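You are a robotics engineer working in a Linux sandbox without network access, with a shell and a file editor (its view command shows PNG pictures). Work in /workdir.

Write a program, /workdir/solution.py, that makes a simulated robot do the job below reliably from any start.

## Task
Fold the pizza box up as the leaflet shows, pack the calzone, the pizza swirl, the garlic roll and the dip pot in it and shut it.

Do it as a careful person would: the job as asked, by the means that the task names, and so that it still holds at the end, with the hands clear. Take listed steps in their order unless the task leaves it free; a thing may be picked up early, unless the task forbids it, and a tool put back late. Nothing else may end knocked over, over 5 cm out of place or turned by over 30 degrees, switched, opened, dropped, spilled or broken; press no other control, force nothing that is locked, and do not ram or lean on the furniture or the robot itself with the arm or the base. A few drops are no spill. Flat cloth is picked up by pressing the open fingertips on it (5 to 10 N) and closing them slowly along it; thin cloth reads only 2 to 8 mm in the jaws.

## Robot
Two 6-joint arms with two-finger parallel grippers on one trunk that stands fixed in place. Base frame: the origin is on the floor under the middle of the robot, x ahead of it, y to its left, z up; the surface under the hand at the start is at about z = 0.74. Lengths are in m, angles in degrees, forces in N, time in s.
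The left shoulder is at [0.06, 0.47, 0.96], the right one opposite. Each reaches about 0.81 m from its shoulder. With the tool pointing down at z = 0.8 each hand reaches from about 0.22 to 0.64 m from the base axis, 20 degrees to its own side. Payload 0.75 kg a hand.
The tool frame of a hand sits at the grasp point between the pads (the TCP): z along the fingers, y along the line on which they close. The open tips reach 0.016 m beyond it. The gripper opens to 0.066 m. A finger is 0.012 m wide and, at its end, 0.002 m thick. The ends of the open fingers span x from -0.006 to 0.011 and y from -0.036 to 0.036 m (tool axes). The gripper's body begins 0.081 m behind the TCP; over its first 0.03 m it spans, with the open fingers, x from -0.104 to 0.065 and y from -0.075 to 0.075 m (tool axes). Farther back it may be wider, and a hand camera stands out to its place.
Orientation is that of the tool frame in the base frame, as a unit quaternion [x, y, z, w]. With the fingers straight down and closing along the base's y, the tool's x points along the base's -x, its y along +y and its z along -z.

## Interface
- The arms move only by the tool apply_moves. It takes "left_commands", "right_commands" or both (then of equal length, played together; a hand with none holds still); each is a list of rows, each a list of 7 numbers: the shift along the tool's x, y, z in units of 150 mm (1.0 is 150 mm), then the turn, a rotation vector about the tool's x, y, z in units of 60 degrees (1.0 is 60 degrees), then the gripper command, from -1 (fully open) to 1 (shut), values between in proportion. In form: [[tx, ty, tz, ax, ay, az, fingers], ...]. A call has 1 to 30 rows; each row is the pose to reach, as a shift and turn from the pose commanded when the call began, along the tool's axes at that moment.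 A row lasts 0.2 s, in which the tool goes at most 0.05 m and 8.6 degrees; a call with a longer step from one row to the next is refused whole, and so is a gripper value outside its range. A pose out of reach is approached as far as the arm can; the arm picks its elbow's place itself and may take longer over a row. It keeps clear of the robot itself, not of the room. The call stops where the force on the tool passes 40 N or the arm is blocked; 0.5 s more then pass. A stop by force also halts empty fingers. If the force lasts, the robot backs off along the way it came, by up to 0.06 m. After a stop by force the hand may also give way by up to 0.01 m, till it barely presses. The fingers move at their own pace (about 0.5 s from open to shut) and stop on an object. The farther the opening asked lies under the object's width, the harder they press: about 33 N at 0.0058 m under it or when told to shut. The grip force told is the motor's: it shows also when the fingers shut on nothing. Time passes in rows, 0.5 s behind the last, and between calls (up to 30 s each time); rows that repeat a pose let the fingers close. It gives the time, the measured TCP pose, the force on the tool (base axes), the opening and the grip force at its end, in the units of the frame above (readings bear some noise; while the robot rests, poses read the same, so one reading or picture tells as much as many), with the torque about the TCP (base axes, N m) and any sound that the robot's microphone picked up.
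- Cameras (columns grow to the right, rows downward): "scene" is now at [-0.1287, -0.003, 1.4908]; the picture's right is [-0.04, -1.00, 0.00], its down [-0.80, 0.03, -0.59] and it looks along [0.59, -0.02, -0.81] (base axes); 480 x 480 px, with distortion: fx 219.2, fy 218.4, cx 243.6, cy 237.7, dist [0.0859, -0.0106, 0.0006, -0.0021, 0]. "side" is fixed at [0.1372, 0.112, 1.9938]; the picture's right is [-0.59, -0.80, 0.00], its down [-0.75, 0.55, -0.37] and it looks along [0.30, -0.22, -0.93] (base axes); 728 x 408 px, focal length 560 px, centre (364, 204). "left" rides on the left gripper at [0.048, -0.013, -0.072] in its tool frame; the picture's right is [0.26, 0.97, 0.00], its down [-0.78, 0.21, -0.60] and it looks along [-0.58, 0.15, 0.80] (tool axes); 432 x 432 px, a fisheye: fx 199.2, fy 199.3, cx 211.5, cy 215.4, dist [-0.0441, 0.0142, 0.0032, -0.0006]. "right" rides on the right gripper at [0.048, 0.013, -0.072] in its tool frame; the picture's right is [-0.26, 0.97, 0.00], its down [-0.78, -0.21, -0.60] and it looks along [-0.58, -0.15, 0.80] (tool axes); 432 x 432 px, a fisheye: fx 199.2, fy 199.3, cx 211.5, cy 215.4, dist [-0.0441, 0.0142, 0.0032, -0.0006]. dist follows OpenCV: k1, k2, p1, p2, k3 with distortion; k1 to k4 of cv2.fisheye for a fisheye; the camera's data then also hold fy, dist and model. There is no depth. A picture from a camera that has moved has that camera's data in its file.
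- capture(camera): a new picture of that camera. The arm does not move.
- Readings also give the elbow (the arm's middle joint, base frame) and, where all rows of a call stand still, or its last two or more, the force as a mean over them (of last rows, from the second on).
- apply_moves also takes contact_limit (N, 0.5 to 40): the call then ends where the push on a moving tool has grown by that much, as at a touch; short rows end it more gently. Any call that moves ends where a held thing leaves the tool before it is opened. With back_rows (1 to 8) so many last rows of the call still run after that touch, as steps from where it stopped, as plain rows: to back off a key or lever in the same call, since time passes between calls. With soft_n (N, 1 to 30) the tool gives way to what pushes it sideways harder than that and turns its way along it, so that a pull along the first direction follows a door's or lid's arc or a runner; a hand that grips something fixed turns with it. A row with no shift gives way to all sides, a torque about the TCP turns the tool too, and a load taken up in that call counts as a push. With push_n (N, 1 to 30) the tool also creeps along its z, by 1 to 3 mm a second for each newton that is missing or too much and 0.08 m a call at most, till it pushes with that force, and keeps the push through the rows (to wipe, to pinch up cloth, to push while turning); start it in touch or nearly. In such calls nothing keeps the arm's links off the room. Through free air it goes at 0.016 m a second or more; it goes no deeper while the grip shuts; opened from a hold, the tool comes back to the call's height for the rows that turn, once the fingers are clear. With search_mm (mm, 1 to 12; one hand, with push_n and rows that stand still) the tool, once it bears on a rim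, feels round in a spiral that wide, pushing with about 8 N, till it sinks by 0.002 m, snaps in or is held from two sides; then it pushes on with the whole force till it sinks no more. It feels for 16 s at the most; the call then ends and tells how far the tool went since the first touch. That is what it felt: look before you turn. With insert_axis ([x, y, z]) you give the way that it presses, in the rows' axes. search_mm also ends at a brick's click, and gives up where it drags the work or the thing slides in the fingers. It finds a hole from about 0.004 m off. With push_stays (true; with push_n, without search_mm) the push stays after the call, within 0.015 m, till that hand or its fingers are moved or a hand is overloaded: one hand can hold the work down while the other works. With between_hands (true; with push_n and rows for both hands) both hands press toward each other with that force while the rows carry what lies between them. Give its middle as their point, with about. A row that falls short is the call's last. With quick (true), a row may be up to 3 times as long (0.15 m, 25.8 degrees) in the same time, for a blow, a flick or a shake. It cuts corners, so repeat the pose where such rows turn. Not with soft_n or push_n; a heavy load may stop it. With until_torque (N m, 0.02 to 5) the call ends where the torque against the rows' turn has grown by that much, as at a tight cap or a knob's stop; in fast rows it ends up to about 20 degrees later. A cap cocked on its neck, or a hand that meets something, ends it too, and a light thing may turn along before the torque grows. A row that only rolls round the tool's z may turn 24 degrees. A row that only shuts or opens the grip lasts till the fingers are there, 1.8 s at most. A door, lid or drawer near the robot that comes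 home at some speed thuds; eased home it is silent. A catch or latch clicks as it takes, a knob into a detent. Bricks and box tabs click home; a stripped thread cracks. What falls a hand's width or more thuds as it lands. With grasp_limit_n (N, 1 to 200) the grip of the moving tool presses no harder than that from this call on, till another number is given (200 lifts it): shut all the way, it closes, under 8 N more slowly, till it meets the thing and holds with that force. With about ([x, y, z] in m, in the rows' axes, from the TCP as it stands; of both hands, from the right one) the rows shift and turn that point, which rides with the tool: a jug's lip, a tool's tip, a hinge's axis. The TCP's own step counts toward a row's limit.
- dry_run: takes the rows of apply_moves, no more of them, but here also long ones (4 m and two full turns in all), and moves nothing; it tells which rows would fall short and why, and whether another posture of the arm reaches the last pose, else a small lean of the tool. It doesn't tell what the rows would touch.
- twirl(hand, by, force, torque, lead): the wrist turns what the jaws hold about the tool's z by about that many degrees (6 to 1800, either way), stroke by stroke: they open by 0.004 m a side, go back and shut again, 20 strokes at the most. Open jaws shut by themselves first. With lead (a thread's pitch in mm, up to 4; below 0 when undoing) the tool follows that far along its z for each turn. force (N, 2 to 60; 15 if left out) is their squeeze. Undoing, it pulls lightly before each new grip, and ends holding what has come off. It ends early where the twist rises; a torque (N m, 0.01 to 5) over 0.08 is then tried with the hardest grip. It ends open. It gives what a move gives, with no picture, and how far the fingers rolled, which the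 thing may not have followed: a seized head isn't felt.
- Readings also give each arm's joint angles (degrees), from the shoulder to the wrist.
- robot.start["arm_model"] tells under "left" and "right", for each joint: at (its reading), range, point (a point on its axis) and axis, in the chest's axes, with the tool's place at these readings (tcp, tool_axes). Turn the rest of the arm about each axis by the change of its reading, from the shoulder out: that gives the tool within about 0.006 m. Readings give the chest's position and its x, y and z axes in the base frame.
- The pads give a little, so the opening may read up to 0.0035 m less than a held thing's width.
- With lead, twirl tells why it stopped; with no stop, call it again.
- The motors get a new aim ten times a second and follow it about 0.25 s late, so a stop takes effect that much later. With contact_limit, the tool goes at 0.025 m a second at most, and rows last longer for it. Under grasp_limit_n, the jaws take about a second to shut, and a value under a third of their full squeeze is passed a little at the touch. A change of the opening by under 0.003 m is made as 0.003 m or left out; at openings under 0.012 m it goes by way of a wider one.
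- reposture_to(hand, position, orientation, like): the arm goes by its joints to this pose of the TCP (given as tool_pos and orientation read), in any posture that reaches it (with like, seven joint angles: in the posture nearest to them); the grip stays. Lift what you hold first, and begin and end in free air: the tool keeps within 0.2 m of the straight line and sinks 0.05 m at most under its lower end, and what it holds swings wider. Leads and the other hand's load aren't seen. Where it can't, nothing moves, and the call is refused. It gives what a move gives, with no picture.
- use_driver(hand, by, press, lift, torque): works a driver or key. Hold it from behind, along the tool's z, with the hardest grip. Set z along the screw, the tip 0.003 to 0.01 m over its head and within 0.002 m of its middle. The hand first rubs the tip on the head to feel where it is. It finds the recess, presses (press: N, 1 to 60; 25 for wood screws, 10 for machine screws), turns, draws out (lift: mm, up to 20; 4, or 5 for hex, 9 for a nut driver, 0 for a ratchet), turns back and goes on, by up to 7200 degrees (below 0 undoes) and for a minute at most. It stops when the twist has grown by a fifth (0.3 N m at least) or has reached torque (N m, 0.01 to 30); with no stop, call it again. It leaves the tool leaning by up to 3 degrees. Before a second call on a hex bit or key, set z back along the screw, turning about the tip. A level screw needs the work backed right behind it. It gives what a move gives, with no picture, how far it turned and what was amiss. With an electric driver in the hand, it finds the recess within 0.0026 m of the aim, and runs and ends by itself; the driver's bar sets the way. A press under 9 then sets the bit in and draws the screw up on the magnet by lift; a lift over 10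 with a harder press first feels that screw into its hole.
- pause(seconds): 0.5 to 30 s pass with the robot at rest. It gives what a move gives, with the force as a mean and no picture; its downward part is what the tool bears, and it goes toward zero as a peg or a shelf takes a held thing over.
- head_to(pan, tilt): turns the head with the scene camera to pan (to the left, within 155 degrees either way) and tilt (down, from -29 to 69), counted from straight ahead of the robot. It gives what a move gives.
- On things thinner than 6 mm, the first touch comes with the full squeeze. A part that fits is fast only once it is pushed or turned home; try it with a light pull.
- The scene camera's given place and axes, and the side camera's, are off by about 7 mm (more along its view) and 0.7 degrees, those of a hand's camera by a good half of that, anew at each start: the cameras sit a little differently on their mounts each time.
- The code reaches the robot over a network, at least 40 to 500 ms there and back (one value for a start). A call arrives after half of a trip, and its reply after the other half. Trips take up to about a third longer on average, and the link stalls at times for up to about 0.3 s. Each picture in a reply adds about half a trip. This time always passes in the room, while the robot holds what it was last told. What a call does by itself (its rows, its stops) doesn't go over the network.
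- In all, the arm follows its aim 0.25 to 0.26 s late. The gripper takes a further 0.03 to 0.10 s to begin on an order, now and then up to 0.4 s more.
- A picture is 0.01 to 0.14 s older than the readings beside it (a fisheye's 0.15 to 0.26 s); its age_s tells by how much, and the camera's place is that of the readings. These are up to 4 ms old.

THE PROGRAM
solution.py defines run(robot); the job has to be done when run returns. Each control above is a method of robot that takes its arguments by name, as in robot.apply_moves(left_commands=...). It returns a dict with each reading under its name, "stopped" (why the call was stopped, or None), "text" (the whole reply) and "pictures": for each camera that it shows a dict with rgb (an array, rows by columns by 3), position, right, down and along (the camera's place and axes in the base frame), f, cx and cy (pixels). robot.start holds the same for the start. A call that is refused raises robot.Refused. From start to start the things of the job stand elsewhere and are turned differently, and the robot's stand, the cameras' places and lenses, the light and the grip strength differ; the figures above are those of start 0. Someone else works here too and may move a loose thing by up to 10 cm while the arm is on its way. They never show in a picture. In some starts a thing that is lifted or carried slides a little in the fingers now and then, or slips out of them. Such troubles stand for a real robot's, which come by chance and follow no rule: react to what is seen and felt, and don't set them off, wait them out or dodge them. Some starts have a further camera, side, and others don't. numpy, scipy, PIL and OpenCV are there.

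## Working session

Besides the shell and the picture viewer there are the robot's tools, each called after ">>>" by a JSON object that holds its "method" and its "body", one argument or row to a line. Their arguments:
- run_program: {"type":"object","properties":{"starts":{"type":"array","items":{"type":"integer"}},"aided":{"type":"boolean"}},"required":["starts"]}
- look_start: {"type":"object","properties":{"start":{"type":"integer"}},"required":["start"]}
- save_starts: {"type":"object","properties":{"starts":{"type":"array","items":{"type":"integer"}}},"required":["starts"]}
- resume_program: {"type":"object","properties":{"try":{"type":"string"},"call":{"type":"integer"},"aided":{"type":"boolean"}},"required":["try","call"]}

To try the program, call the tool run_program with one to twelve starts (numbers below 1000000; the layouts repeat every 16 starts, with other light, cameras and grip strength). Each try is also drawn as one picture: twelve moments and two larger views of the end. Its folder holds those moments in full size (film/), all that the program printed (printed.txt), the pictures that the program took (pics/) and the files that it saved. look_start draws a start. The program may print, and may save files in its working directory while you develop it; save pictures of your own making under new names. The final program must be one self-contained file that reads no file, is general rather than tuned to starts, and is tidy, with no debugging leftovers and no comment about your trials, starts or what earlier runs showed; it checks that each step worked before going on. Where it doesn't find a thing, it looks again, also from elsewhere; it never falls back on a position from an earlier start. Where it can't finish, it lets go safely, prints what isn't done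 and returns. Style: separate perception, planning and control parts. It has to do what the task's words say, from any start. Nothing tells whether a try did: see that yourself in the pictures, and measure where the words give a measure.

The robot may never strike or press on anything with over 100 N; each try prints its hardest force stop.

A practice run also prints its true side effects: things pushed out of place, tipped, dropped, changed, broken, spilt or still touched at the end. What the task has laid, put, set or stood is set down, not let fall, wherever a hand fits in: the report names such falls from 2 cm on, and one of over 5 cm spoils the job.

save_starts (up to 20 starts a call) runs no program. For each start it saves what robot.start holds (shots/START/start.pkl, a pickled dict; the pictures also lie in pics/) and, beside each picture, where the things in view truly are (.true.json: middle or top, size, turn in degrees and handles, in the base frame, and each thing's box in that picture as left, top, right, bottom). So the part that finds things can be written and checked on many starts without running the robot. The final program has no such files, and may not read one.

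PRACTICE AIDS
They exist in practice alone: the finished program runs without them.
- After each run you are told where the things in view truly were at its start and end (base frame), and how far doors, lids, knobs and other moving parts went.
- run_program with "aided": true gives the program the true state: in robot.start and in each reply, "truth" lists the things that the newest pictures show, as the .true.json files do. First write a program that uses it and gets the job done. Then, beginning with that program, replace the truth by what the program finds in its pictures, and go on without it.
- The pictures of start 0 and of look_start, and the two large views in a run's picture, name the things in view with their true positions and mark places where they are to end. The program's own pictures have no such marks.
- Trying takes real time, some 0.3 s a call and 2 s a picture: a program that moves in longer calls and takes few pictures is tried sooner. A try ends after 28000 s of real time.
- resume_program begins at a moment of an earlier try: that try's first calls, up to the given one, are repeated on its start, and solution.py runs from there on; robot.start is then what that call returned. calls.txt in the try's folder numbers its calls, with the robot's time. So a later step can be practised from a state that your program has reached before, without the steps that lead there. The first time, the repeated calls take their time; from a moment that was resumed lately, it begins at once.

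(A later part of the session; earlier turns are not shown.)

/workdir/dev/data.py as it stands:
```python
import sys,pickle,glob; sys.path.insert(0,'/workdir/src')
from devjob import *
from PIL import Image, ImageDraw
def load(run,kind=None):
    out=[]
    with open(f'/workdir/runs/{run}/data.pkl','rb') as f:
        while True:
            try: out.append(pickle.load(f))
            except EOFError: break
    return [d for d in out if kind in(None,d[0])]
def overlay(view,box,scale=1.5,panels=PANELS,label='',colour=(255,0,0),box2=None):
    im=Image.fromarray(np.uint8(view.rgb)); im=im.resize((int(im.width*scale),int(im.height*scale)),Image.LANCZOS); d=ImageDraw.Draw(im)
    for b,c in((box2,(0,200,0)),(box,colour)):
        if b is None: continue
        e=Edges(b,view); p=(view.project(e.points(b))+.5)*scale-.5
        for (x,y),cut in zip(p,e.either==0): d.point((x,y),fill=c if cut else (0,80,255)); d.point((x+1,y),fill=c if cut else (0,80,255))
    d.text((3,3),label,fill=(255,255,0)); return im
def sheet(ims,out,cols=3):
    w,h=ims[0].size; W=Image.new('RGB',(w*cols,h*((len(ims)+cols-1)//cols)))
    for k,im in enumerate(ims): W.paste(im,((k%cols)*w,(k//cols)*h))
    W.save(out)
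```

>>> {"method": "run_program", "body": {
  "starts": [0,2,4,5,8,10,13,14],
  "aided": true
}}

```text
start 0: the program ran to its end; ended at 2833 s after 1300 calls; force stops 2, the hardest at 53 N; side effects: none; picture: runs/071_start0/film.png
truly, at the start (base frame, m): pizza box middle [0.423, -0.202, 0.741], turned -170.0 degrees; calzone middle [0.406, 0.088, 0.762], turned -84.0 degrees; pizza box inside top [0.424, -0.204, 0.743], turned -170.0 degrees; pizza swirl middle [0.486, 0.088, 0.76], turned -50.0 degrees; garlic roll middle [0.566, 0.088, 0.762], turned -90.0 degrees; dip pot middle [0.644, 0.089, 0.762], turned -80.0 degrees; pizza box right side middle [0.309, -0.221, 0.741], turned to 0.0 degrees (shut 90.0, open 0.0); pizza box right back ear middle [0.33, -0.34, 0.741], turned to 0.0 degrees (shut 90.0, open 0.0); pizza box right front ear middle [0.289, -0.101, 0.741], turned to -0.0 degrees (shut 90.0, open 0.0); pizza box back wall middle [0.444, -0.321, 0.741], turned to -0.0 degrees (shut 90.0, open 0.0); pizza box front wall middle [0.403, -0.083, 0.741], turned to -0.0 degrees (shut 90.0, open 0.0); pizza box wall top middle [0.399, -0.056, 0.741], turned to -0.0 degrees (shut 90.0, open 0.0); pizza box left side middle [0.538, -0.183, 0.741], turned to 0.0 degrees (shut 90.0, open 0.0); pizza box inner wall middle [0.394, -0.03, 0.741], turned to 0.0 degrees (shut 90.0, open 0.0); pizza box left back ear middle [0.557, -0.302, 0.741], turned to 0.0 degrees (shut 90.0, open 0.0); pizza box left front ear middle [0.517, -0.062, 0.741], turned to -0.0 degrees (shut 90.0, open 0.0)
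truly, at the end (base frame, m): pizza box middle [0.367, -0.1, 0.741], turned -175.0 degrees; calzone middle [0.329, -0.082, 0.755], turned -87.0 degrees; pizza box inside top [0.367, -0.102, 0.743], turned -175.0 degrees; pizza swirl middle [0.4, -0.058, 0.753], turned -86.0 degrees; garlic roll middle [0.406, -0.126, 0.755], turned -126.0 degrees; dip pot middle [0.34, -0.15, 0.755], turned -137.0 degrees; folded class t-shirt middle [0.526, 0.273, 0.791], turned -90.0 degrees; folded class t-shirt middle [0.528, 0.28, 0.771], turned -89.0 degrees; pizza box right back ear middle [0.31, -0.198, 0.766], turned to 89.6 degrees (shut 90.0, open 0.0); pizza box back wall middle [0.375, -0.198, 0.766], turned to 87.4 degrees (shut 90.0, open 0.0); folded class t-shirt middle [0.516, 0.274, 0.75], turned -91.0 degrees; pizza box left back ear middle [0.438, -0.188, 0.765], turned to 89.7 degrees (shut 90.0, open 0.0)
truly, parts that move: pizza box right side turns from 90 (shut) to 0 (open) degrees: 0 at the start, 0 to 152.4 on the way, 89.3 at the end; pizza box right back ear turns from 90 (shut) to 0 (open) degrees: 0 at the start, -45.5 to 164.6 on the way, 89.6 at the end; pizza box right front ear turns from 90 (shut) to 0 (open) degrees: -0 at the start, -44.9 to 161.4 on the way, 89.6 at the end; pizza box back wall turns from 90 (shut) to 0 (open) degrees: -0 at the start, -0.8 to 90.5 on the way, 87.4 at the end; pizza box front wall turns from 90 (shut) to 0 (open) degrees: -0 at the start, -2.3 to 90.9 on the way, 89.5 at the end; pizza box wall top turns from 90 (shut) to 0 (open) degrees: -0 at the start, -0.1 to 97.9 on the way, 81.5 at the end; pizza box left side turns from 90 (shut) to 0 (open) degrees: 0 at the start, 0 to 151.7 on the way, 90.3 at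 the end; pizza box inner wall turns from 90 (shut) to 0 (open) degrees: 0 at the start, -0.1 to 109.3 on the way, 97.6 at the end
FAIL raise the lid 1045 the box is not where it was look
1300 t2833 END shut the lid  | nS=89 nBE=90 nFE=90 BW=87 FW=90 WT=82 fS=90 IW=98 fBE=90 fFE=90 nW=89 LID=93 FL=87 fW=91 box 367 -100 741 yaw 5 tilt 0
wall 1663

start 2: the program ran to its end; ended at 2228 s after 1203 calls; force stops 1, the hardest at 50 N; side effects: none; picture: runs/071_start2/film.png
truly, at the start (base frame, m): pizza box middle [0.405, -0.221, 0.741], turned -179.0 degrees; calzone middle [0.265, 0.125, 0.762], turned -87.0 degrees; pizza box inside top [0.406, -0.222, 0.743], turned -179.0 degrees; pizza swirl middle [0.345, 0.121, 0.76], turned -53.0 degrees; garlic roll middle [0.425, 0.118, 0.762], turned -93.0 degrees; dip pot middle [0.503, 0.114, 0.762], turned -83.0 degrees; pizza box right front ear middle [0.287, -0.101, 0.741], turned to -0.0 degrees (shut 90.0, open 0.0); pizza box front wall middle [0.402, -0.1, 0.741], turned to -0.0 degrees (shut 90.0, open 0.0); pizza box wall top middle [0.402, -0.073, 0.741], turned to -0.0 degrees (shut 90.0, open 0.0); pizza box inner wall middle [0.401, -0.046, 0.741], turned to 0.0 degrees (shut 90.0, open 0.0); pizza box right side middle [0.29, -0.224, 0.741], turned to 0.0 degrees (shut 90.0, open 0.0); pizza box left front ear middle [0.518, -0.095, 0.741], turned to -0.0 degrees (shut 90.0, open 0.0); cooling board middle [0.385, 0.12, 0.745], turned -93.0 degrees; pizza box left side middle [0.521, -0.218, 0.741], turned to 0.0 degrees (shut 90.0, open 0.0); pizza box right back ear middle [0.293, -0.344, 0.741], turned to 0.0 degrees (shut 90.0, open 0.0); pizza box back wall middle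 [0.409, -0.341, 0.741], turned to -0.0 degrees (shut 90.0, open 0.0)
truly, at the end (base frame, m): pizza box middle [0.342, -0.071, 0.741], turned -176.0 degrees; calzone middle [0.297, -0.049, 0.755], turned -71.0 degrees; pizza box inside top [0.342, -0.072, 0.743], turned -176.0 degrees; pizza swirl middle [0.374, -0.03, 0.753], turned -77.0 degrees; garlic roll middle [0.376, -0.095, 0.755], turned -135.0 degrees; folded class t-shirt middle [0.426, 0.323, 0.791], turned -90.0 degrees; folded class t-shirt middle [0.428, 0.33, 0.771], turned -89.0 degrees; folded class t-shirt middle [0.416, 0.324, 0.75], turned -91.0 degrees; pizza box back wall middle [0.349, -0.168, 0.766], turned to 87.8 degrees (shut 90.0, open 0.0); pizza box right back ear middle [0.284, -0.168, 0.766], turned to 89.7 degrees (shut 90.0, open 0.0); pizza box left back ear middle [0.413, -0.159, 0.766], turned to 89.4 degrees (shut 90.0, open 0.0)
truly, parts that move: pizza box right front ear turns from 90 (shut) to 0 (open) degrees: -0 at the start, -64.9 to 162.2 on the way, 89.6 at the end; pizza box front wall turns from 90 (shut) to 0 (open) degrees: -0 at the start, -2.5 to 90.7 on the way, 89.5 at the end; pizza box wall top turns from 90 (shut) to 0 (open) degrees: -0 at the start, -0.1 to 98.4 on the way, 81.5 at the end; pizza box inner wall turns from 90 (shut) to 0 (open) degrees: 0 at the start, 0 to 108.9 on the way, 97.5 at the end; pizza box right side turns from 90 (shut) to 0 (open) degrees: 0 at the start, 0 to 158.1 on the way, 89.5 at the end; pizza box left front ear turns from 90 (shut) to 0 (open) degrees: -0 at the start, -27.8 to 161.9 on the way, 89.6 at the end; pizza box left side turns from 90 (shut) to 0 (open) degrees: 0 at the start, 0 to 147.9 on the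 way, 89.5 at the end; pizza box right back ear turns from 90 (shut) to 0 (open) degrees: 0 at the start, -65.4 to 164.4 on the way, 89.7 at the end
FAIL shut the lid 1110 the box is not where it was look
FAIL shut the lid 1175 the box is not where it was look
FAIL shut the lid 1203 the box is not where it was look
1203 t2228 END shut the lid  | nFE=90 FW=90 WT=82 IW=98 nS=90 fFE=90 fS=90 nBE=90 BW=88 nW=89 LID=94 FL=86 fW=90 fBE=89 box 342 -71 741 yaw 4 tilt 0
wall 1316

start 4: the program ran to its end; ended at 1504 s after 831 calls; force stops 1, the hardest at 40 N; side effects: none; picture: runs/071_start4/film.png
truly, at the start (base frame, m): pizza box middle [0.343, -0.15, 0.741], turned 168.0 degrees; calzone middle [0.36, 0.154, 0.762], turned -87.0 degrees; pizza box inside top [0.342, -0.152, 0.743], turned 168.0 degrees; pizza swirl middle [0.44, 0.15, 0.76], turned -53.0 degrees; garlic roll middle [0.52, 0.145, 0.762], turned -93.0 degrees; dip pot middle [0.598, 0.141, 0.762], turned -83.0 degrees; cooling board middle [0.48, 0.147, 0.745], turned -93.0 degrees; pizza box inner wall middle [0.38, 0.021, 0.741], turned to 0.0 degrees (shut 90.0, open 0.0); folded class t-shirt middle [0.426, 0.373, 0.791], turned -90.0 degrees; pizza box wall top middle [0.374, -0.006, 0.741], turned to -0.0 degrees (shut 90.0, open 0.0); folded class t-shirt middle [0.428, 0.38, 0.771], turned -89.0 degrees; folded class t-shirt middle [0.416, 0.374, 0.75], turned -91.0 degrees; pizza box front wall middle [0.368, -0.032, 0.741], turned to -0.0 degrees (shut 90.0, open 0.0); pizza box right front ear middle [0.256, -0.006, 0.741], turned to -0.0 degrees (shut 90.0, open 0.0); pizza box right side middle [0.23, -0.126, 0.741], turned to 0.0 degrees (shut 90.0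, open 0.0); pizza box left front ear middle [0.482, -0.055, 0.741], turned to -0.0 degrees (shut 90.0, open 0.0)
truly, at the end (base frame, m): pizza box middle [0.402, -0.085, 0.741], turned 125.0 degrees; calzone middle [0.362, 0.197, 0.762], turned -91.0 degrees; pizza box inside top [0.401, -0.086, 0.743], turned 125.0 degrees; pizza swirl middle [0.442, 0.188, 0.76], turned -57.0 degrees; garlic roll middle [0.521, 0.179, 0.762], turned -97.0 degrees; dip pot middle [0.598, 0.17, 0.762], turned -87.0 degrees; folded class t-shirt middle [0.426, 0.373, 0.791], turned -90.0 degrees; folded class t-shirt middle [0.428, 0.38, 0.771], turned -89.0 degrees; folded class t-shirt middle [0.416, 0.374, 0.75], turned -91.0 degrees; pizza box left lid wing middle [0.268, -0.31, 0.742], turned to 0.2 degrees (shut 90.0, open 0.0); pizza box left back ear middle [0.371, -0.248, 0.742], turned to 1.0 degrees (shut 90.0, open 0.0); pizza box lid flap middle [0.119, -0.286, 0.742], turned to 0.0 degrees (shut 90.0, open 0.0); pizza box lid middle [0.209, -0.221, 0.741], turned to -0.0 degrees (shut 90.0, open 0.0); cooling board middle [0.481, 0.185, 0.745], turned -97.0 degrees
truly, parts that move: pizza box inner wall turns from 90 (shut) to 0 (open) degrees: 0 at the start, 0 to 0.5 on the way, 0.4 at the end; pizza box wall top turns from 90 (shut) to 0 (open) degrees: -0 at the start, -0.1 to 0.6 on the way, 0.4 at the end; pizza box front wall turns from 90 (shut) to 0 (open) degrees: -0 at the start, -0 to 1.2 on the way, 0.1 at the end; pizza box right front ear turns from 90 (shut) to 0 (open) degrees: -0 at the start, -0 to 0.4 on the way, 0.3 at the end; pizza box right side turns from 90 (shut) to 0 (open) degrees: 0 at the start, 0 to 0.4 on the way, 0.3 at the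 end; pizza box left front ear turns from 90 (shut) to 0 (open) degrees: -0 at the start, -0.3 to 1 on the way, 0.6 at the end; pizza box right back ear turns from 90 (shut) to 0 (open) degrees: 0 at the start, 0 to 0.4 on the way, 0.2 at the end; pizza box back wall turns from 90 (shut) to 0 (open) degrees: -0 at the start, -0 to 0.2 on the way, 0 at the end
FAIL fold up the far side 388 the far side does not come up prise
FAIL fold up the far side 648 the box does not stay where it is needed approach
FAIL fold up the far side 828 the box does not stay where it is needed approach
831 t1504 END fold up the far side  | fBE=1 fS=1 box 402 -85 741 yaw -55 tilt 0
wall 779

start 5: the program ran to its end; ended at 2612 s after 1360 calls; force stops 3, the hardest at 57 N; side effects: none; picture: runs/071_start5/film.png
truly, at the start (base frame, m): pizza box middle [0.423, -0.162, 0.741], turned 179.0 degrees; calzone middle [0.254, 0.104, 0.762], turned -80.0 degrees; pizza box inside top [0.423, -0.163, 0.743], turned 179.0 degrees; pizza swirl middle [0.334, 0.11, 0.76], turned -46.0 degrees; garlic roll middle [0.414, 0.116, 0.762], turned -86.0 degrees; dip pot middle [0.492, 0.122, 0.762], turned -76.0 degrees; cooling board middle [0.374, 0.113, 0.745], turned -86.0 degrees; pizza box right side middle [0.307, -0.16, 0.741], turned to 0.0 degrees (shut 90.0, open 0.0); pizza box right front ear middle [0.309, -0.038, 0.741], turned to -0.0 degrees (shut 90.0, open 0.0); pizza box front wall middle [0.424, -0.041, 0.741], turned to -0.0 degrees (shut 90.0, open 0.0); pizza box wall top middle [0.425, -0.014, 0.741], turned to -0.0 degrees (shut 90.0, open 0.0); folded class t-shirt middle [0.426, 0.323, 0.791], turned -90.0 degrees; pizza box inner wall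 middle [0.425, 0.013, 0.741], turned to 0.0 degrees (shut 90.0, open 0.0); folded class t-shirt middle [0.428, 0.33, 0.771], turned -89.0 degrees; pizza box right back ear middle [0.306, -0.281, 0.741], turned to 0.0 degrees (shut 90.0, open 0.0); folded class t-shirt middle [0.416, 0.324, 0.75], turned -91.0 degrees
truly, at the end (base frame, m): pizza box middle [0.344, -0.082, 0.741], turned -173.0 degrees; calzone middle [0.301, -0.062, 0.755], turned -68.0 degrees; pizza box inside top [0.344, -0.084, 0.743], turned -173.0 degrees; pizza swirl middle [0.376, -0.039, 0.753], turned -82.0 degrees; garlic roll middle [0.383, -0.107, 0.755], turned -124.0 degrees; dip pot middle [0.32, -0.135, 0.755], turned -108.0 degrees; folded class t-shirt middle [0.426, 0.323, 0.791], turned -90.0 degrees; folded class t-shirt middle [0.428, 0.33, 0.771], turned -89.0 degrees; folded class t-shirt middle [0.416, 0.324, 0.75], turned -91.0 degrees; pizza box right back ear middle [0.29, -0.182, 0.766], turned to 90.4 degrees (shut 90.0, open 0.0); pizza box back wall middle [0.355, -0.179, 0.766], turned to 87.4 degrees (shut 90.0, open 0.0); pizza box left back ear middle [0.419, -0.167, 0.765], turned to 90.6 degrees (shut 90.0, open 0.0)
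truly, parts that move: pizza box right side turns from 90 (shut) to 0 (open) degrees: 0 at the start, 0 to 159 on the way, 89.5 at the end; pizza box right front ear turns from 90 (shut) to 0 (open) degrees: -0 at the start, -67.8 to 161 on the way, 89.6 at the end; pizza box front wall turns from 90 (shut) to 0 (open) degrees: -0 at the start, -2 to 90.8 on the way, 89.5 at the end; pizza box wall top turns from 90 (shut) to 0 (open) degrees: -0 at the start, -0.1 to 98.1 on the way, 82 at the end; pizza box inner wall turns from 90 (shut) to 0 (open) degrees: 0 at the start, 0 to 109.2 on the way, 97 at the end; pizza box right back ear turns from 90 (shut) to 0 (open) degrees: 0 at the start, -68.3 to 160.9 on the way, 90.4 at the end; pizza box back wall turns from 90 (shut) to 0 (open) degrees: -0 at the start, -1.2 to 90.5 on the way, 87.4 at the end; pizza box left side turns from 90 (shut) to 0 (open) degrees: 0 at the start, 0 to 160.6 on the way, 90.1 at the end
FAIL shut the lid 1305 the box is not where it was look
FAIL shut the lid 1332 the box is not where it was look
FAIL shut the lid 1360 the box is not where it was look
1360 t2612 END shut the lid  | nS=90 nFE=90 FW=90 WT=82 IW=97 nBE=90 BW=87 fS=90 FL=87 nW=90 LID=92 fW=90 fBE=91 fFE=90 box 344 -82 741 yaw 7 tilt 0
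wall 1511

start 8: the program ran to its end; ended at 1853 s after 1055 calls; force stops 1, the hardest at 43 N; side effects: none; picture: runs/071_start8/film.png
truly, at the start (base frame, m): pizza box middle [0.319, -0.23, 0.741], turned 171.0 degrees; calzone middle [0.284, 0.087, 0.762], turned -88.0 degrees; pizza box inside top [0.319, -0.232, 0.743], turned 171.0 degrees; pizza swirl middle [0.364, 0.082, 0.76], turned -54.0 degrees; garlic roll middle [0.444, 0.078, 0.762], turned -94.0 degrees; dip pot middle [0.522, 0.073, 0.762], turned -84.0 degrees; pizza box left side middle [0.433, -0.249, 0.741], turned to 0.0 degrees (shut 90.0, open 0.0); pizza box leaflet middle [0.599, -0.313, 0.873], turned -93.0 degrees; pizza box left front ear middle [0.453, -0.128, 0.741], turned to -0.0 degrees (shut 90.0, open 0.0); pizza box left back ear middle [0.413, -0.368, 0.741], turned to 0.0 degrees (shut 90.0, open 0.0); pizza box front wall middle [0.339, -0.111, 0.741], turned to -0.0 degrees (shut 90.0, open 0.0); pizza box back wall middle [0.299, -0.349, 0.741], turned to -0.0 degrees (shut 90.0, open 0.0); pizza box wall top middle [0.343, -0.084, 0.741], turned to -0.0 degrees (shut 90.0, open 0.0); pizza box inner wall middle [0.347, -0.057, 0.741], turned to 0.0 degrees (shut 90.0, open 0.0); pizza box right side middle [0.205, -0.211, 0.741], turned to 0.0 degrees (shut 90.0, open 0.0); pizza box right front ear middle [0.225, -0.091, 0.741], turned to -0.0 degrees (shut 90.0, open 0.0)
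truly, at the end (base frame, m): pizza box middle [0.39, -0.142, 0.741], turned 178.0 degrees; calzone middle [0.286, 0.093, 0.762], turned -88.0 degrees; pizza box inside top [0.39, -0.144, 0.743], turned 178.0 degrees; pizza swirl middle [0.366, 0.087, 0.76], turned -54.0 degrees; garlic roll middle [0.446, 0.081, 0.762], turned -95.0 degrees; dip pot middle [0.523, 0.075, 0.762], turned -85.0 degrees; pizza box lid flap middle [0.378, -0.489, 0.741], turned to 0.0 degrees (shut 90.0, open 0.0); pizza box lid middle [0.381, -0.378, 0.741], turned to -0.0 degrees (shut 90.0, open 0.0); pizza box right lid wing middle [0.276, -0.378, 0.742], turned to 0.2 degrees (shut 90.0, open 0.0); folded class t-shirt middle [0.376, 0.273, 0.791], turned -90.0 degrees; folded class t-shirt middle [0.378, 0.28, 0.771], turned -89.0 degrees; pizza box left lid wing middle [0.487, -0.385, 0.742], turned to 0.2 degrees (shut 90.0, open 0.0); folded class t-shirt middle [0.366, 0.274, 0.75], turned -91.0 degrees; pizza box right back ear middle [0.322, -0.235, 0.766], turned to 85.8 degrees (shut 90.0, open 0.0); pizza box back wall middle [0.386, -0.263, 0.741], turned to 0.0 degrees (shut 90.0, open 0.0); pizza box leaflet middle [0.607, -0.311, 0.873], turned -91.0 degrees
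truly, parts that move: pizza box left side turns from 90 (shut) to 0 (open) degrees: 0 at the start, 0 to 149.4 on the way, 89.5 at the end; pizza box left front ear turns from 90 (shut) to 0 (open) degrees: -0 at the start, -33.3 to 161.1 on the way, 89.2 at the end; pizza box left back ear turns from 90 (shut) to 0 (open) degrees: 0 at the start, -34 to 161.6 on the way, 84.8 at the end; pizza box front wall turns from 90 (shut) to 0 (open) degrees: -0 at the start, -2.8 to 91.5 on the way, 50.5 at the end; pizza box back wall turns from 90 (shut) to 0 (open) degrees: -0 at the start, -1 to 1.4 on the way, 0 at the end; pizza box wall top turns from 90 (shut) to 0 (open) degrees: -0 at the start, -0.2 to 28 on the way, 11.9 at the end; pizza box inner wall turns from 90 (shut) to 0 (open) degrees: 0 at the start, -0.1 to 137.2 on the way, 81.9 at the end; pizza box right side turns from 90 (shut) to 0 (open) degrees: 0 at the start, 0 to 149.9 on the way, 89.8 at the end
FAIL lock the front wall 761 the left arm stopped in row 2 (left hand): the force on the tool passe settle
FAIL lock the front wall 979 the box does not stay where it is needed approach
FAIL lock the front wall 1052 the box does not stay where it is needed approach
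1055 t1853 END lock the front wall  | fS=90 fFE=89 fBE=85 FW=50 WT=12 IW=82 nS=90 nFE=89 nBE=86 box 390 -142 741 yaw -2 tilt 0
wall 1075

start 10: the program ran to its end; ended at 689 s after 444 calls; force stops 2, the hardest at 60 N; side effects: none; picture: runs/071_start10/film.png
truly, at the start (base frame, m): pizza box middle [0.366, -0.258, 0.741], turned -176.0 degrees; calzone middle [0.264, 0.057, 0.762], turned -87.0 degrees; pizza box inside top [0.366, -0.259, 0.743], turned -176.0 degrees; pizza swirl middle [0.344, 0.053, 0.76], turned -53.0 degrees; garlic roll middle [0.424, 0.05, 0.762], turned -93.0 degrees; dip pot middle [0.501, 0.046, 0.762], turned -83.0 degrees; pizza box left side middle [0.482, -0.25, 0.741], turned to 0.0 degrees (shut 90.0, open 0.0); pizza box front wall middle [0.359, -0.137, 0.741], turned to -0.0 degrees (shut 90.0, open 0.0); cooling board middle [0.384, 0.052, 0.745], turned -93.0 degrees; pizza box right side middle [0.251, -0.265, 0.741], turned to 0.0 degrees (shut 90.0, open 0.0); pizza box back wall middle [0.374, -0.378, 0.741], turned to -0.0 degrees (shut 90.0, open 0.0); pizza box leaflet middle [0.614, -0.323, 0.873], turned -85.0 degrees; pizza box wall top middle [0.357, -0.11, 0.741], turned to -0.0 degrees (shut 90.0, open 0.0); pizza box inner wall middle [0.355, -0.083, 0.741], turned to 0.0 degrees (shut 90.0, open 0.0); pizza box left front ear middle [0.474, -0.128, 0.741], turned to -0.0 degrees (shut 90.0, open 0.0); pizza box right front ear middle [0.243, -0.143, 0.741], turned to -0.0 degrees (shut 90.0, open 0.0)
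truly, at the end (base frame, m): pizza box middle [0.383, -0.343, 0.741], turned 171.0 degrees; calzone middle [0.264, 0.057, 0.762], turned -87.0 degrees; pizza box inside top [0.382, -0.345, 0.743], turned 171.0 degrees; pizza swirl middle [0.344, 0.053, 0.76], turned -53.0 degrees; garlic roll middle [0.424, 0.05, 0.762], turned -93.0 degrees; dip pot middle [0.501, 0.046, 0.762], turned -83.0 degrees; pizza box back wall middle [0.364, -0.463, 0.742], turned to 0.0 degrees (shut 90.0, open 0.0); pizza box left back ear middle [0.461, -0.477, 0.765], turned to -14.0 degrees (shut 90.0, open 0.0); pizza box lid middle [0.345, -0.577, 0.742], turned to -0.0 degrees (shut 90.0, open 0.0); pizza box right back ear middle [0.25, -0.444, 0.742], turned to 0.2 degrees (shut 90.0, open 0.0); pizza box right lid wing middle [0.24, -0.563, 0.742], turned to 0.1 degrees (shut 90.0, open 0.0); folded class t-shirt middle [0.376, 0.273, 0.791], turned -90.0 degrees; pizza box left side middle [0.474, -0.358, 0.766], turned to 88.0 degrees (shut 90.0, open 0.0); pizza box left lid wing middle [0.449, -0.597, 0.742], turned to 0.1 degrees (shut 90.0, open 0.0); folded class t-shirt middle [0.378, 0.28, 0.771], turned -89.0 degrees; pizza box right side middle [0.268, -0.325, 0.742], turned to 0.2 degrees (shut 90.0, open 0.0)
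truly, parts that move: pizza box left side turns from 90 (shut) to 0 (open) degrees: 0 at the start, 0 to 148.2 on the way, 88 at the end; pizza box front wall turns from 90 (shut) to 0 (open) degrees: -0 at the start, -0 to 0.4 on the way, 0.1 at the end; pizza box right side turns from 90 (shut) to 0 (open) degrees: 0 at the start, 0 to 0.3 on the way, 0.2 at the end; pizza box back wall turns from 90 (shut) to 0 (open) degrees: -0 at the start, -0.1 to 0.2 on the way, 0 at the end; pizza box wall top turns from 90 (shut) to 0 (open) degrees: -0 at the start, -0 to -0 on the way, 0 at the end; pizza box inner wall turns from 90 (shut) to 0 (open) degrees: 0 at the start, 0 to 0 on the way, 0 at the end; pizza box left front ear turns from 90 (shut) to 0 (open) degrees: -0 at the start, -28.4 to -0 on the way, -9.7 at the end; pizza box right front ear turns from 90 (shut) to 0 (open) degrees: -0 at the start, -0 to 0.4 on the way, 0.1 at the end
FAIL fold up the near side 297 the box does not stay where it is needed approach
FAIL fold up the near side 369 the box does not stay where it is needed approach
FAIL fold up the near side 441 the box does not stay where it is needed approach
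444 t689 END fold up the near side  | fS=88 fFE=-10 fBE=-14 box 383 -343 741 yaw -9 tilt 0
wall 389

start 13: the program ran to its end; ended at 1913 s after 1206 calls; force stops 1, the hardest at 40 N; side effects: bakes board was pushed out of place; picture: runs/071_start13/film.png
truly, at the start (base frame, m): pizza box middle [0.322, -0.173, 0.741], turned 175.0 degrees; calzone middle [0.228, 0.151, 0.762], turned -81.0 degrees; pizza box inside top [0.322, -0.175, 0.743], turned 175.0 degrees; pizza swirl middle [0.307, 0.155, 0.76], turned -47.0 degrees; garlic roll middle [0.387, 0.16, 0.762], turned -87.0 degrees; dip pot middle [0.465, 0.165, 0.762], turned -77.0 degrees; cooling board middle [0.347, 0.158, 0.745], turned -87.0 degrees; folded class t-shirt middle [0.376, 0.373, 0.791], turned -90.0 degrees; pizza box front wall middle [0.333, -0.053, 0.741], turned to -0.0 degrees (shut 90.0, open 0.0); pizza box wall top middle [0.336, -0.025, 0.741], turned to -0.0 degrees (shut 90.0, open 0.0); folded class t-shirt middle [0.378, 0.38, 0.771], turned -89.0 degrees; pizza box inner wall middle [0.338, 0.001, 0.741], turned to 0.0 degrees (shut 90.0, open 0.0); pizza box left side middle [0.437, -0.184, 0.741], turned to 0.0 degrees (shut 90.0, open 0.0); pizza box right side middle [0.207, -0.162, 0.741], turned to 0.0 degrees (shut 90.0, open 0.0); folded class t-shirt middle [0.366, 0.374, 0.75], turned -91.0 degrees; pizza box left front ear middle [0.448, -0.062, 0.741], turned to -0.0 degrees (shut 90.0, open 0.0)
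truly, at the end (base frame, m): pizza box middle [0.35, -0.019, 0.741], turned 127.0 degrees; calzone middle [0.226, 0.238, 0.762], turned -81.0 degrees; pizza box inside top [0.348, -0.02, 0.743], turned 127.0 degrees; pizza swirl middle [0.307, 0.243, 0.76], turned -47.0 degrees; garlic roll middle [0.385, 0.247, 0.762], turned -88.0 degrees; dip pot middle [0.463, 0.251, 0.762], turned -78.0 degrees; folded class t-shirt middle [0.371, 0.404, 0.791], turned -84.0 degrees; folded class t-shirt middle [0.371, 0.411, 0.771], turned -83.0 degrees; folded class t-shirt middle [0.36, 0.4, 0.75], turned -86.0 degrees; cooling board middle [0.346, 0.249, 0.745], turned -87.0 degrees; pizza box left lid wing middle [0.221, -0.247, 0.742], turned to 0.2 degrees (shut 90.0, open 0.0); pizza box left back ear middle [0.322, -0.183, 0.742], turned to 1.3 degrees (shut 90.0, open 0.0)
truly, parts that move: pizza box front wall turns from 90 (shut) to 0 (open) degrees: -0 at the start, -0 to 1.4 on the way, 0.3 at the end; pizza box wall top turns from 90 (shut) to 0 (open) degrees: -0 at the start, -0.1 to 1.3 on the way, 0.3 at the end; pizza box inner wall turns from 90 (shut) to 0 (open) degrees: 0 at the start, 0 to 1.2 on the way, 0.5 at the end; pizza box left side turns from 90 (shut) to 0 (open) degrees: 0 at the start, -0.1 to 13.8 on the way, 0.1 at the end; pizza box right side turns from 90 (shut) to 0 (open) degrees: 0 at the start, 0 to 0.4 on the way, 0.4 at the end; pizza box left front ear turns from 90 (shut) to 0 (open) degrees: -0 at the start, -0.3 to 0.7 on the way, 0.5 at the end; pizza box right front ear turns from 90 (shut) to 0 (open) degrees: -0 at the start, -0 to 1.3 on the way, 0.6 at the end; pizza box lid flap turns from 90 (shut) to 0 (open) degrees: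 0 at the start, 0 to 0 on the way, 0 at the end
FAIL fold up the far side 448 the box does not stay where it is needed approach
FAIL fold up the far side 737 the box does not stay where it is needed approach
FAIL fold up the far side 1203 the far side does not come up prise
1206 t1913 END fold up the far side  | fBE=1 box 350 -19 741 yaw -53 tilt 0
wall 1029

start 14: the program ran to its end; ended at 1486 s after 932 calls; force stops 13, the hardest at 40 N; side effects: none; picture: runs/071_start14/film.png
truly, at the start (base frame, m): pizza box middle [0.445, -0.104, 0.741], turned 144.0 degrees; calzone middle [0.39, 0.231, 0.762], turned -84.0 degrees; pizza box inside top [0.444, -0.105, 0.743], turned 144.0 degrees; pizza swirl middle [0.47, 0.231, 0.76], turned -50.0 degrees; garlic roll middle [0.55, 0.231, 0.762], turned -90.0 degrees; dip pot middle [0.628, 0.231, 0.762], turned -80.0 degrees; pizza box right side middle [0.351, -0.037, 0.741], turned to 0.0 degrees (shut 90.0, open 0.0); pizza box right back ear middle [0.282, -0.134, 0.741], turned to 0.0 degrees (shut 90.0, open 0.0); pizza box back wall middle [0.375, -0.202, 0.741], turned to -0.0 degrees (shut 90.0, open 0.0); pizza box right front ear middle [0.423, 0.063, 0.741], turned to -0.0 degrees (shut 90.0, open 0.0); pizza box right lid wing middle [0.22, -0.237, 0.741], turned to 0.0 degrees (shut 90.0, open 0.0); pizza box front wall middle [0.516, -0.006, 0.741], turned to -0.0 degrees (shut 90.0, open 0.0); pizza box lid middle [0.308, -0.296, 0.741], turned to -0.0 degrees (shut 90.0, open 0.0); pizza box left side middle [0.539, -0.171, 0.741], turned to 0.0 degrees (shut 90.0, open 0.0); pizza box left back ear middle [0.469, -0.269, 0.741], turned to 0.0 degrees (shut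 90.0, open 0.0); pizza box wall top middle [0.532, 0.016, 0.741], turned to -0.0 degrees (shut 90.0, open 0.0)
truly, at the end (base frame, m): pizza box middle [0.482, -0.132, 0.742], turned 68.0 degrees; calzone middle [0.39, 0.241, 0.762], turned -86.0 degrees; pizza box inside top [0.481, -0.132, 0.743], turned 68.0 degrees; pizza swirl middle [0.47, 0.238, 0.76], turned -52.0 degrees; garlic roll middle [0.55, 0.236, 0.762], turned -92.0 degrees; dip pot middle [0.628, 0.234, 0.762], turned -82.0 degrees; folded class t-shirt middle [0.526, 0.423, 0.791], turned -90.0 degrees; folded class t-shirt middle [0.528, 0.43, 0.771], turned -89.0 degrees; folded class t-shirt middle [0.516, 0.424, 0.75], turned -91.0 degrees; pizza box left side middle [0.441, -0.237, 0.753], turned to 29.4 degrees (shut 90.0, open 0.0); pizza box left back ear middle [0.329, -0.193, 0.753], turned to 0.4 degrees (shut 90.0, open 0.0); pizza box left front ear middle [0.555, -0.282, 0.753], turned to 0.2 degrees (shut 90.0, open 0.0); cooling board middle [0.51, 0.238, 0.745], turned -92.0 degrees
truly, parts that move: pizza box right side turns from 90 (shut) to 0 (open) degrees: 0 at the start, 0 to 0.5 on the way, 0.4 at the end; pizza box right back ear turns from 90 (shut) to 0 (open) degrees: 0 at the start, 0 to 0.5 on the way, 0.5 at the end; pizza box back wall turns from 90 (shut) to 0 (open) degrees: -0 at the start, -0 to 0.6 on the way, 0.1 at the end; pizza box right front ear turns from 90 (shut) to 0 (open) degrees: -0 at the start, -0 to 0.5 on the way, 0.5 at the end; pizza box right lid wing turns from 90 (shut) to 0 (open) degrees: 0 at the start, 0 to 0 on the way, 0 at the end; pizza box front wall turns from 90 (shut) to 0 (open) degrees: -0 at the start, -0 to 0.8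 on the way, 0.3 at the end; pizza box lid turns from 90 (shut) to 0 (open) degrees: -0 at the start, -0.2 to -0 on the way, -0.2 at the end; pizza box left side turns from 90 (shut) to 0 (open) degrees: 0 at the start, -0.1 to 57.9 on the way, 29.4 at the end
FAIL fold up the far side 331 the far side does not come up prise
FAIL fold up the far side 620 the far side does not come up prise
FAIL fold up the far side 929 the far side does not come up prise
932 t1486 END fold up the far side  | fS=29 box 482 -132 742 yaw -112 tilt 0
wall 824
```

View /workdir/runs/071_start2/film.png

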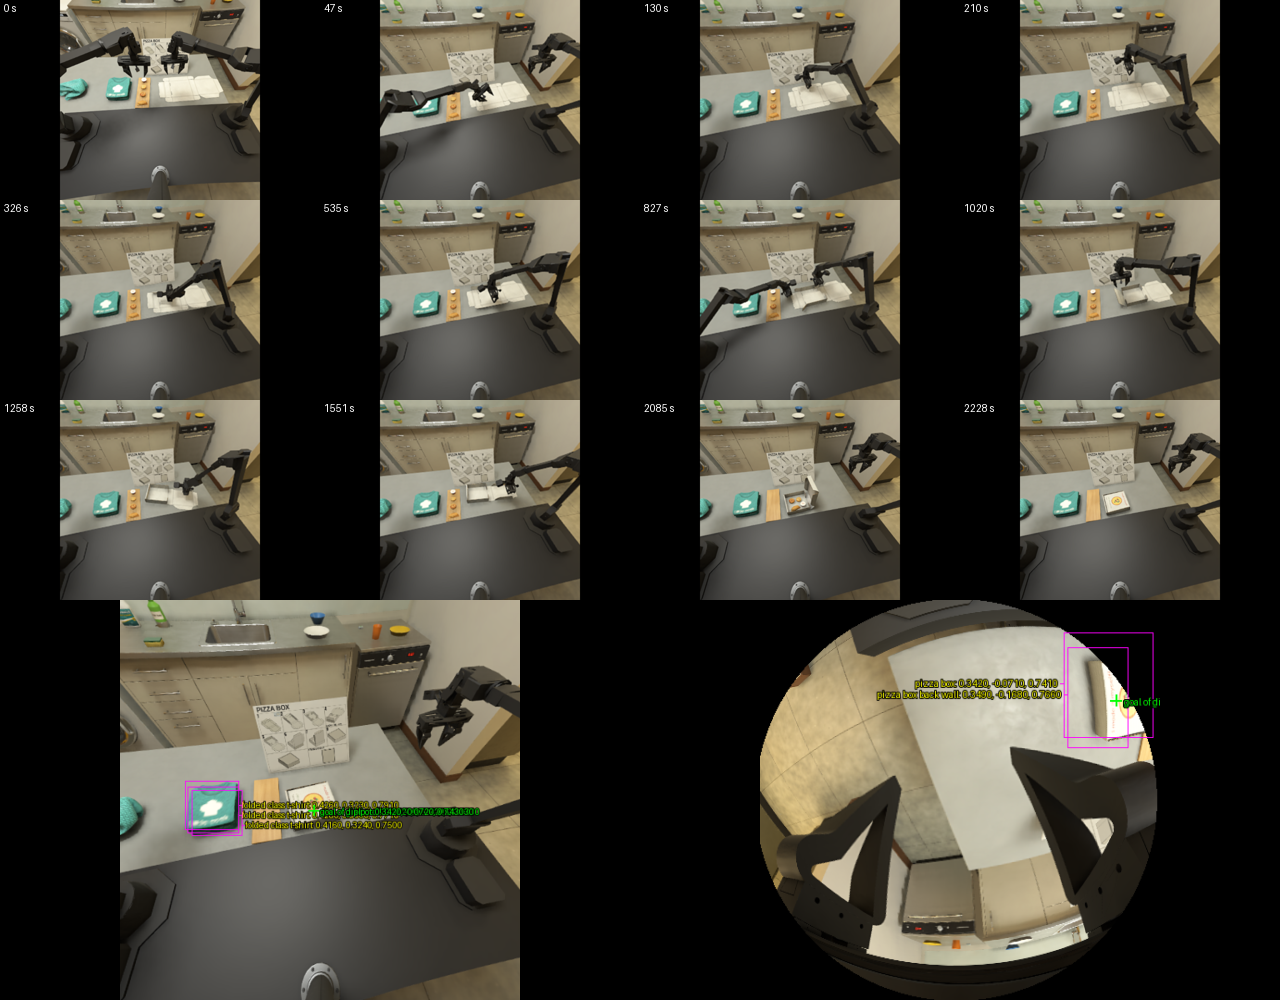

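```bash
cd /workdir; for s in 0 2 4 5 8 10 13 14; do echo "== $s"; grep -h "lever from" runs/071_start$s/detail.txt | awk '{printf "%s:%s %s d%s,%s,%s | ", $5,$6,$7,$9,$10,$11} END {print ""}'; done
```

```text
== 0
138:fS 0>17>2 d3,1,0 | 162:fS 2>42>20 d-2,2,-1 | 192:fS 20>63>34 d-10,0,0 | 222:fS 34>118>68 d-6,2,1 | 289:nS 0>7>0 d7,0,3 | 311:nS 0>36>16 d9,0,3 | 340:nS 16>53>27 d9,1,2 | 370:nS 27>73>41 d5,1,1 | 400:nS 41>114>66 d1,1,-0 | 685:fW 0>25>8 d3,0,1 | 710:fW 8>56>30 d0,1,-1 | 740:fW 30>110>57 d-2,3,-2 | 808:nW 0>46>22 d-1,0,0 | 837:nW 22>70>38 d-2,0,0 | 864:nW 38>122>71 d0,1,1 | 914:FL 1>40>18 d31,37,-6 | 944:FL 18>56>29 d17,26,-4 | 985:FL 29>128>73 d16,1,-3 | 
== 2
73:fS 0>16>2 d3,3,-1 | 98:fS 2>41>18 d-5,3,-2 | 127:fS 18>58>30 d-10,4,-2 | 157:fS 30>104>54 d-1,4,-2 | 231:nS 1>37>16 d13,-2,3 | 261:nS 16>55>29 d11,1,2 | 289:nS 29>76>42 d11,2,1 | 319:nS 42>118>68 d4,1,0 | 585:fW 0>22>5 d6,-1,-0 | 608:fW 5>52>26 d6,1,-2 | 638:fW 26>119>65 d6,3,-1 | 706:nW 0>47>23 d-2,1,1 | 733:nW 23>72>40 d2,2,1 | 761:nW 40>121>70 d1,0,0 | 811:FL 0>40>17 d15,34,-4 | 841:FL 17>59>31 d13,12,-2 | 869:FL 31>126>68 d2,3,0 | 
== 4
73:fS 0>9>0 d-9,10,-2 | 98:fS 0>8>0 d-12,14,-3 | 133:fS 0>14>0 d-12,23,-5 | 160:fS 0>5>0 d-17,17,-1 | 189:fS 0>10>0 d-16,28,-4 | 225:fS 0>4>1 d-20,29,-1 | 260:fS 1>5>0 d-16,21,-1 | 291:fS 0>5>0 d-16,24,-2 | 324:fS 0>5>0 d-12,19,-2 | 346:fS 0>5>0 d-6,8,0 | 374:fS 0>5>0 d-25,36,-2 | 425:fS 0>5>0 d-5,10,0 | 456:fS 0>1>0 d-5,9,0 | 530:fS 0>4>0 d-5,5,-0 | 562:fS 0>5>0 d-6,10,0 | 693:fS 0>5>0 d-8,10,-1 | 739:fS 0>5>1 d-15,28,-3 | 
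== 5
83:fS 0>14>0 d1,3,-1 | 108:fS 0>15>1 d2,1,0 | 134:fS 1>18>3 d1,4,-1 | 161:fS 3>40>18 d-4,4,-2 | 191:fS 18>60>31 d-13,2,1 | 219:fS 31>111>56 d2,3,0 | 271:nS 0>37>16 d13,-1,3 | 301:nS 16>55>28 d9,2,1 | 329:nS 28>75>42 d3,1,-0 | 357:nS 42>118>68 d1,0,-0 | 655:fW 0>22>5 d5,-4,-0 | 681:fW 5>52>26 d4,-2,-1 | 711:fW 26>81>45 d1,0,-0 | 741:fW 45>131>75 d2,0,0 | 810:nW 0>24>6 d-1,-1,-1 | 837:nW 6>52>26 d-1,0,0 | 867:nW 26>83>46 d3,1,1 | 897:nW 46>121>70 d3,0,-0 | 950:FL 0>41>19 d15,20,-4 | 980:FL 19>64>34 d7,17,-1 | 1026:FL 34>117>67 d10,2,-2 | 
== 8
75:fS 0>14>0 d0,4,-2 | 100:fS 0>15>1 d-1,6,-3 | 136:fS 1>26>8 d3,13,-4 | 164:fS 8>44>21 d-6,12,-4 | 205:fS 21>61>33 d-3,14,-4 | 245:fS 33>113>64 d1,6,-1 | 312:nS 0>18>4 d4,0,3 | 365:nS 4>42>19 d11,0,3 | 424:nS 19>59>31 d10,1,3 | 496:nS 31>117>66 d3,0,1 | 
== 10
83:fS 0>19>3 d1,2,-1 | 122:fS 3>42>20 d-1,2,-1 | 150:fS 20>70>38 d1,1,-0 | 178:fS 38>116>61 d-2,1,-0 | 
== 13
73:fS 0>11>0 d-1,4,-2 | 97:fS 0>14>0 d-3,6,-2 | 123:fS 0>10>0 d-4,8,-3 | 158:fS 0>6>1 d-4,5,-1 | 181:fS 1>14>0 d-4,11,-4 | 217:fS 0>6>1 d-11,13,-2 | 240:fS 1>11>0 d-13,19,-3 | 275:fS 0>1>1 d-3,4,1 | 296:fS 1>7>0 d-12,19,-4 | 359:fS 0>5>1 d-16,18,-1 | 478:fS 1>11>0 d-21,33,-6 | 557:fS 0>1>0 d-8,9,0 | 589:fS 0>1>0 d-5,6,-0 | 619:fS 0>1>0 d-6,5,-0 | 650:fS 0>5>1 d-7,7,0 | 754:fS 1>1>0 d-15,17,-2 | 788:fS 0>1>1 d-1,5,0 | 821:fS 1>1>1 d-3,6,-0 | 851:fS 1>5>0 d-24,39,-5 | 900:fS 0>6>0 d-16,17,-2 | 947:fS 0>1>0 d-5,5,-1 | 992:fS 0>1>0 d-4,5,-1 | 1038:fS 0>1>1 d-6,3,-0 | 1097:fS 1>5>1 d-15,21,-3 | 1131:fS 1>1>0 d-4,3,-1 | 1191:fS 0>1>0 d-11,7,-1 | 
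== 14
72:fS 0>1>0 d-5,15,0 | 93:fS 0>5>-0 d-31,50,-1 | 128:fS 0>5>0 d-16,28,-0 | 150:fS 0>5>0 d-17,31,-3 | 183:fS 0>5>0 d-15,32,-2 | 205:fS 0>1>0 d-8,20,-1 | 227:fS 0>1>0 d-6,6,-1 | 246:fS 0>1>0 d-3,7,-1 | 276:fS 0>1>0 d-5,8,-0 | 297:fS 0>5>0 d-8,21,-1 | 319:fS 0>1>0 d-4,9,-1 | 343:fS 0>1>1 d-1,2,-1 | 364:fS 1>5>1 d-7,15,-1 | 385:fS 1>6>1 d-8,22,-4 | 419:fS 1>5>1 d-13,27,-3 | 441:fS 1>5>1 d-3,4,-1 | 472:fS 1>6>1 d-6,14,-2 | 494:fS 1>5>1 d-14,23,-1 | 527:fS 1>6>1 d-7,14,-2 | 548:fS 1>6>1 d0,8,-2 | 571:fS 1>6>0 d-27,45,-3 | 608:fS 0>5>1 d0,0,-0 | 632:fS 1>5>1 d-3,16,-2 | 653:fS 1>5>1 d-3,12,-1 | 675:fS 1>8>0 d-7,21,-2 | 710:fS 0>5>0 d-7,27,-2 | 732:fS 0>9>0 d-11,22,-3 | 757:fS 0>8>0 d1,9,-3 | 791:fS 0>12>0 d0,14,-3 | 817:fS 0>14>0 d-2,8,-3 | 841:fS 0>17>3 d-2,1,-2 | 867:fS 3>41>19 d1,6,-2 | 908:fS 19>58>29 d2,4,-1 | 
```

```bash
cd /workdir; cat dev/lev.py; python dev/lev.py 071_start4 76 94 'far side'; python dev/lev.py 071_start4 192 212 'far side';  python dev/lev.py 071_start14 95 114 'far side'; python dev/lev.py 071_start2 100 120 'far side'
```

```text
import sys; sys.path.insert(0,'/workdir/dev')
from data import *
class S: pass
def job_of(run,ck='ck_1'):
    s=S(); s.truth={}; return restore(s,f'/workdir/runs/{run}/{ck}.pkl')[0]
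def wls(arm,point):
    tool,J=arm.kin.jacobian(arm.joints+arm.zero); tau=J.T@np.r_[arm.sensed('ft_force'),arm.sensed('torque')]
    r=(point-tool.p)/1000; A=J[:3].T+J[3:].T@np.array([[0,-r[2],r[1]],[r[2],0,-r[0]],[-r[1],r[0],0]])
    w=1/np.array([.3,3.8,1.9,.15,.25,.3]); F=np.linalg.lstsq(A*w[:,None],tau*w,rcond=None)[0]; return F,tau-A@F
def trace(run,a,b,name,ckrun=None):
    job=job_of(ckrun or run); arm=job.right; log=pickle.load(open(f'/workdir/runs/{run}/log.pkl','rb')); s=S(); s.truth={}; s.log=[]
    for c,n,k,r in log:
        for t in r.get('truth') or []: s.truth[t['name'].replace('pizza box ','')]=t
        s.log=[(c,n,k,r)]
        if a<=c<=b and n!='capture':
            arm.reply=r; box=truebox(s); cr=box.crease(name).inverse(); o=1 if name.startswith('near') else -1
            i,u=cr(arm.tip(-o)),cr(arm.tip(o)); F,res=wls(arm,arm.tip(-o)); z=cr.R@arm.frame.R[:,2]
            if i[2]<5: print(c,'in %.0f,%.0f,%.1f l%.0f'%(i[0],i[1],i[2]+1.5,atan2(z[0],-z[2])),'w%.1f/%.0f'%(arm.width,arm.sensed('finger_force')),'F',*(cr.R@arm.force).round().astype(int),'W',*(cr.R@F).round().astype(int),'a%.0f'%box.angles[name],*box.place.round().astype(int))
if __name__=='__main__': trace(sys.argv[1],int(sys.argv[2]),int(sys.argv[3]),sys.argv[4],*sys.argv[5:])
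80 in -13,-1,1.6 l-3 w65.9/0 F -6 -5 23 W -3 -2 26 a0 343 -151 -12
81 in -13,-1,1.5 l-3 w62.5/10 F -1 0 30 W -2 0 34 a0 344 -151 -12
82 in -13,-1,1.5 l1 w62.5/10 F 3 4 17 W 2 4 21 a5 344 -151 -12
83 in -11,-0,1.6 l1 w60.3/12 F 10 -2 21 W 9 -3 20 a4 336 -143 -14
84 in -10,-1,2.0 l2 w59.9/15 F 14 2 22 W 12 1 21 a6 335 -142 -14
85 in -10,-0,2.0 l5 w59.9/14 F 14 2 26 W 12 0 24 a9 334 -141 -15
86 in -10,-1,1.9 l7 w41.4/0 F 7 -3 27 W 6 -4 28 a0 334 -140 -15
87 in -10,-1,1.9 l9 w40.7/0 F 13 1 25 W 12 -1 26 a0 334 -140 -15
88 in 5,-4,5.6 l14 w52.5/0 F 0 0 -5 W -1 0 -8 a0 334 -140 -15
196 in -12,-1,1.5 l-2 w65.9/0 F 1 2 23 W 1 2 27 a0 364 -146 -26
197 in -12,-1,1.3 l-2 w62.5/11 F 1 3 29 W 0 3 32 a1 364 -146 -26
198 in -12,-1,1.6 l1 w62.5/11 F 0 5 16 W -1 4 20 a4 364 -146 -26
199 in -8,0,1.8 l1 w57.0/15 F 10 -1 20 W 9 -1 17 a2 353 -133 -27
200 in -6,0,1.9 l2 w55.1/14 F 12 3 23 W 11 2 22 a3 348 -128 -27
201 in -5,0,1.9 l4 w55.1/15 F 13 0 26 W 11 -2 25 a4 346 -123 -28
202 in -5,1,2.1 l6 w54.8/14 F 13 2 23 W 11 0 23 a7 345 -120 -29
203 in -6,1,1.9 l8 w54.8/15 F 11 1 25 W 10 -1 26 a10 344 -116 -30
204 in -6,1,2.2 l11 w38.5/0 F 10 2 25 W 9 0 27 a0 344 -116 -30
100 in -9,-8,0.9 l-2 w65.9/1 F -3 -3 22 W -4 -4 25 a0 440 -89 -35
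101 in -10,-8,0.7 l-1 w60.8/10 F -5 -6 28 W -3 -1 32 a0 441 -89 -35
102 in -9,-8,1.1 l2 w60.8/9 F 0 7 16 W -1 5 17 a5 441 -89 -35
103 in -8,-7,1.6 l0 w49.3/0 F 9 6 12 W 8 4 8 a0 432 -70 -34
104 in -9,-6,1.6 l-0 w43.2/9 F 9 -2 23 W 10 -2 12 a-0 424 -55 -34
105 in -8,-5,2.1 l-0 w41.8/4 F 14 10 22 W 14 9 8 a-0 415 -44 -35
106 in -9,-4,2.2 l0 w40.7/0 F 13 5 25 W 13 3 17 a-0 407 -29 -35
104 in -17,2,2.5 l-2 w65.8/0 F 1 1 22 W 3 2 22 a2 408 -219 1
105 in -18,2,2.4 l-2 w61.9/10 F 0 1 28 W 1 1 30 a2 410 -219 1
106 in -18,2,2.8 l1 w61.6/11 F 0 1 16 W 0 2 18 a6 410 -219 1
107 in -17,1,2.9 l2 w61.4/14 F 16 0 20 W 14 -1 18 a8 407 -217 0
108 in -18,2,2.7 l4 w61.2/16 F 13 1 25 W 11 0 25 a10 406 -217 0
109 in -18,1,3.0 l7 w61.0/16 F 14 0 24 W 12 -1 25 a14 406 -217 0
110 in -17,1,2.9 l10 w60.7/15 F 13 1 24 W 11 -1 26 a18 405 -216 0
111 in -17,1,2.9 l12 w60.5/14 F 13 1 24 W 10 -1 29 a21 405 -216 0
112 in -17,2,3.2 l16 w59.9/10 F 13 2 25 W 10 0 35 a26 405 -216 0
113 in -17,1,3.4 l20 w59.3/8 F 12 0 26 W 7 -2 38 a30 404 -215 -1
114 in -17,1,3.5 l24 w58.8/7 F 9 -1 24 W 5 -4 37 a35 404 -215 -1
115 in -17,1,3.6 l28 w57.7/7 F 5 -1 22 W 3 -2 30 a41 404 -215 -1
116 in -17,2,3.6 l28 w57.5/7 F 2 -2 20 W 0 -4 28 a40 404 -215 -1
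117 in -16,1,5.0 l30 w66.0/0 F 3 1 -5 W 5 4 -3 a18 403 -215 -1
```

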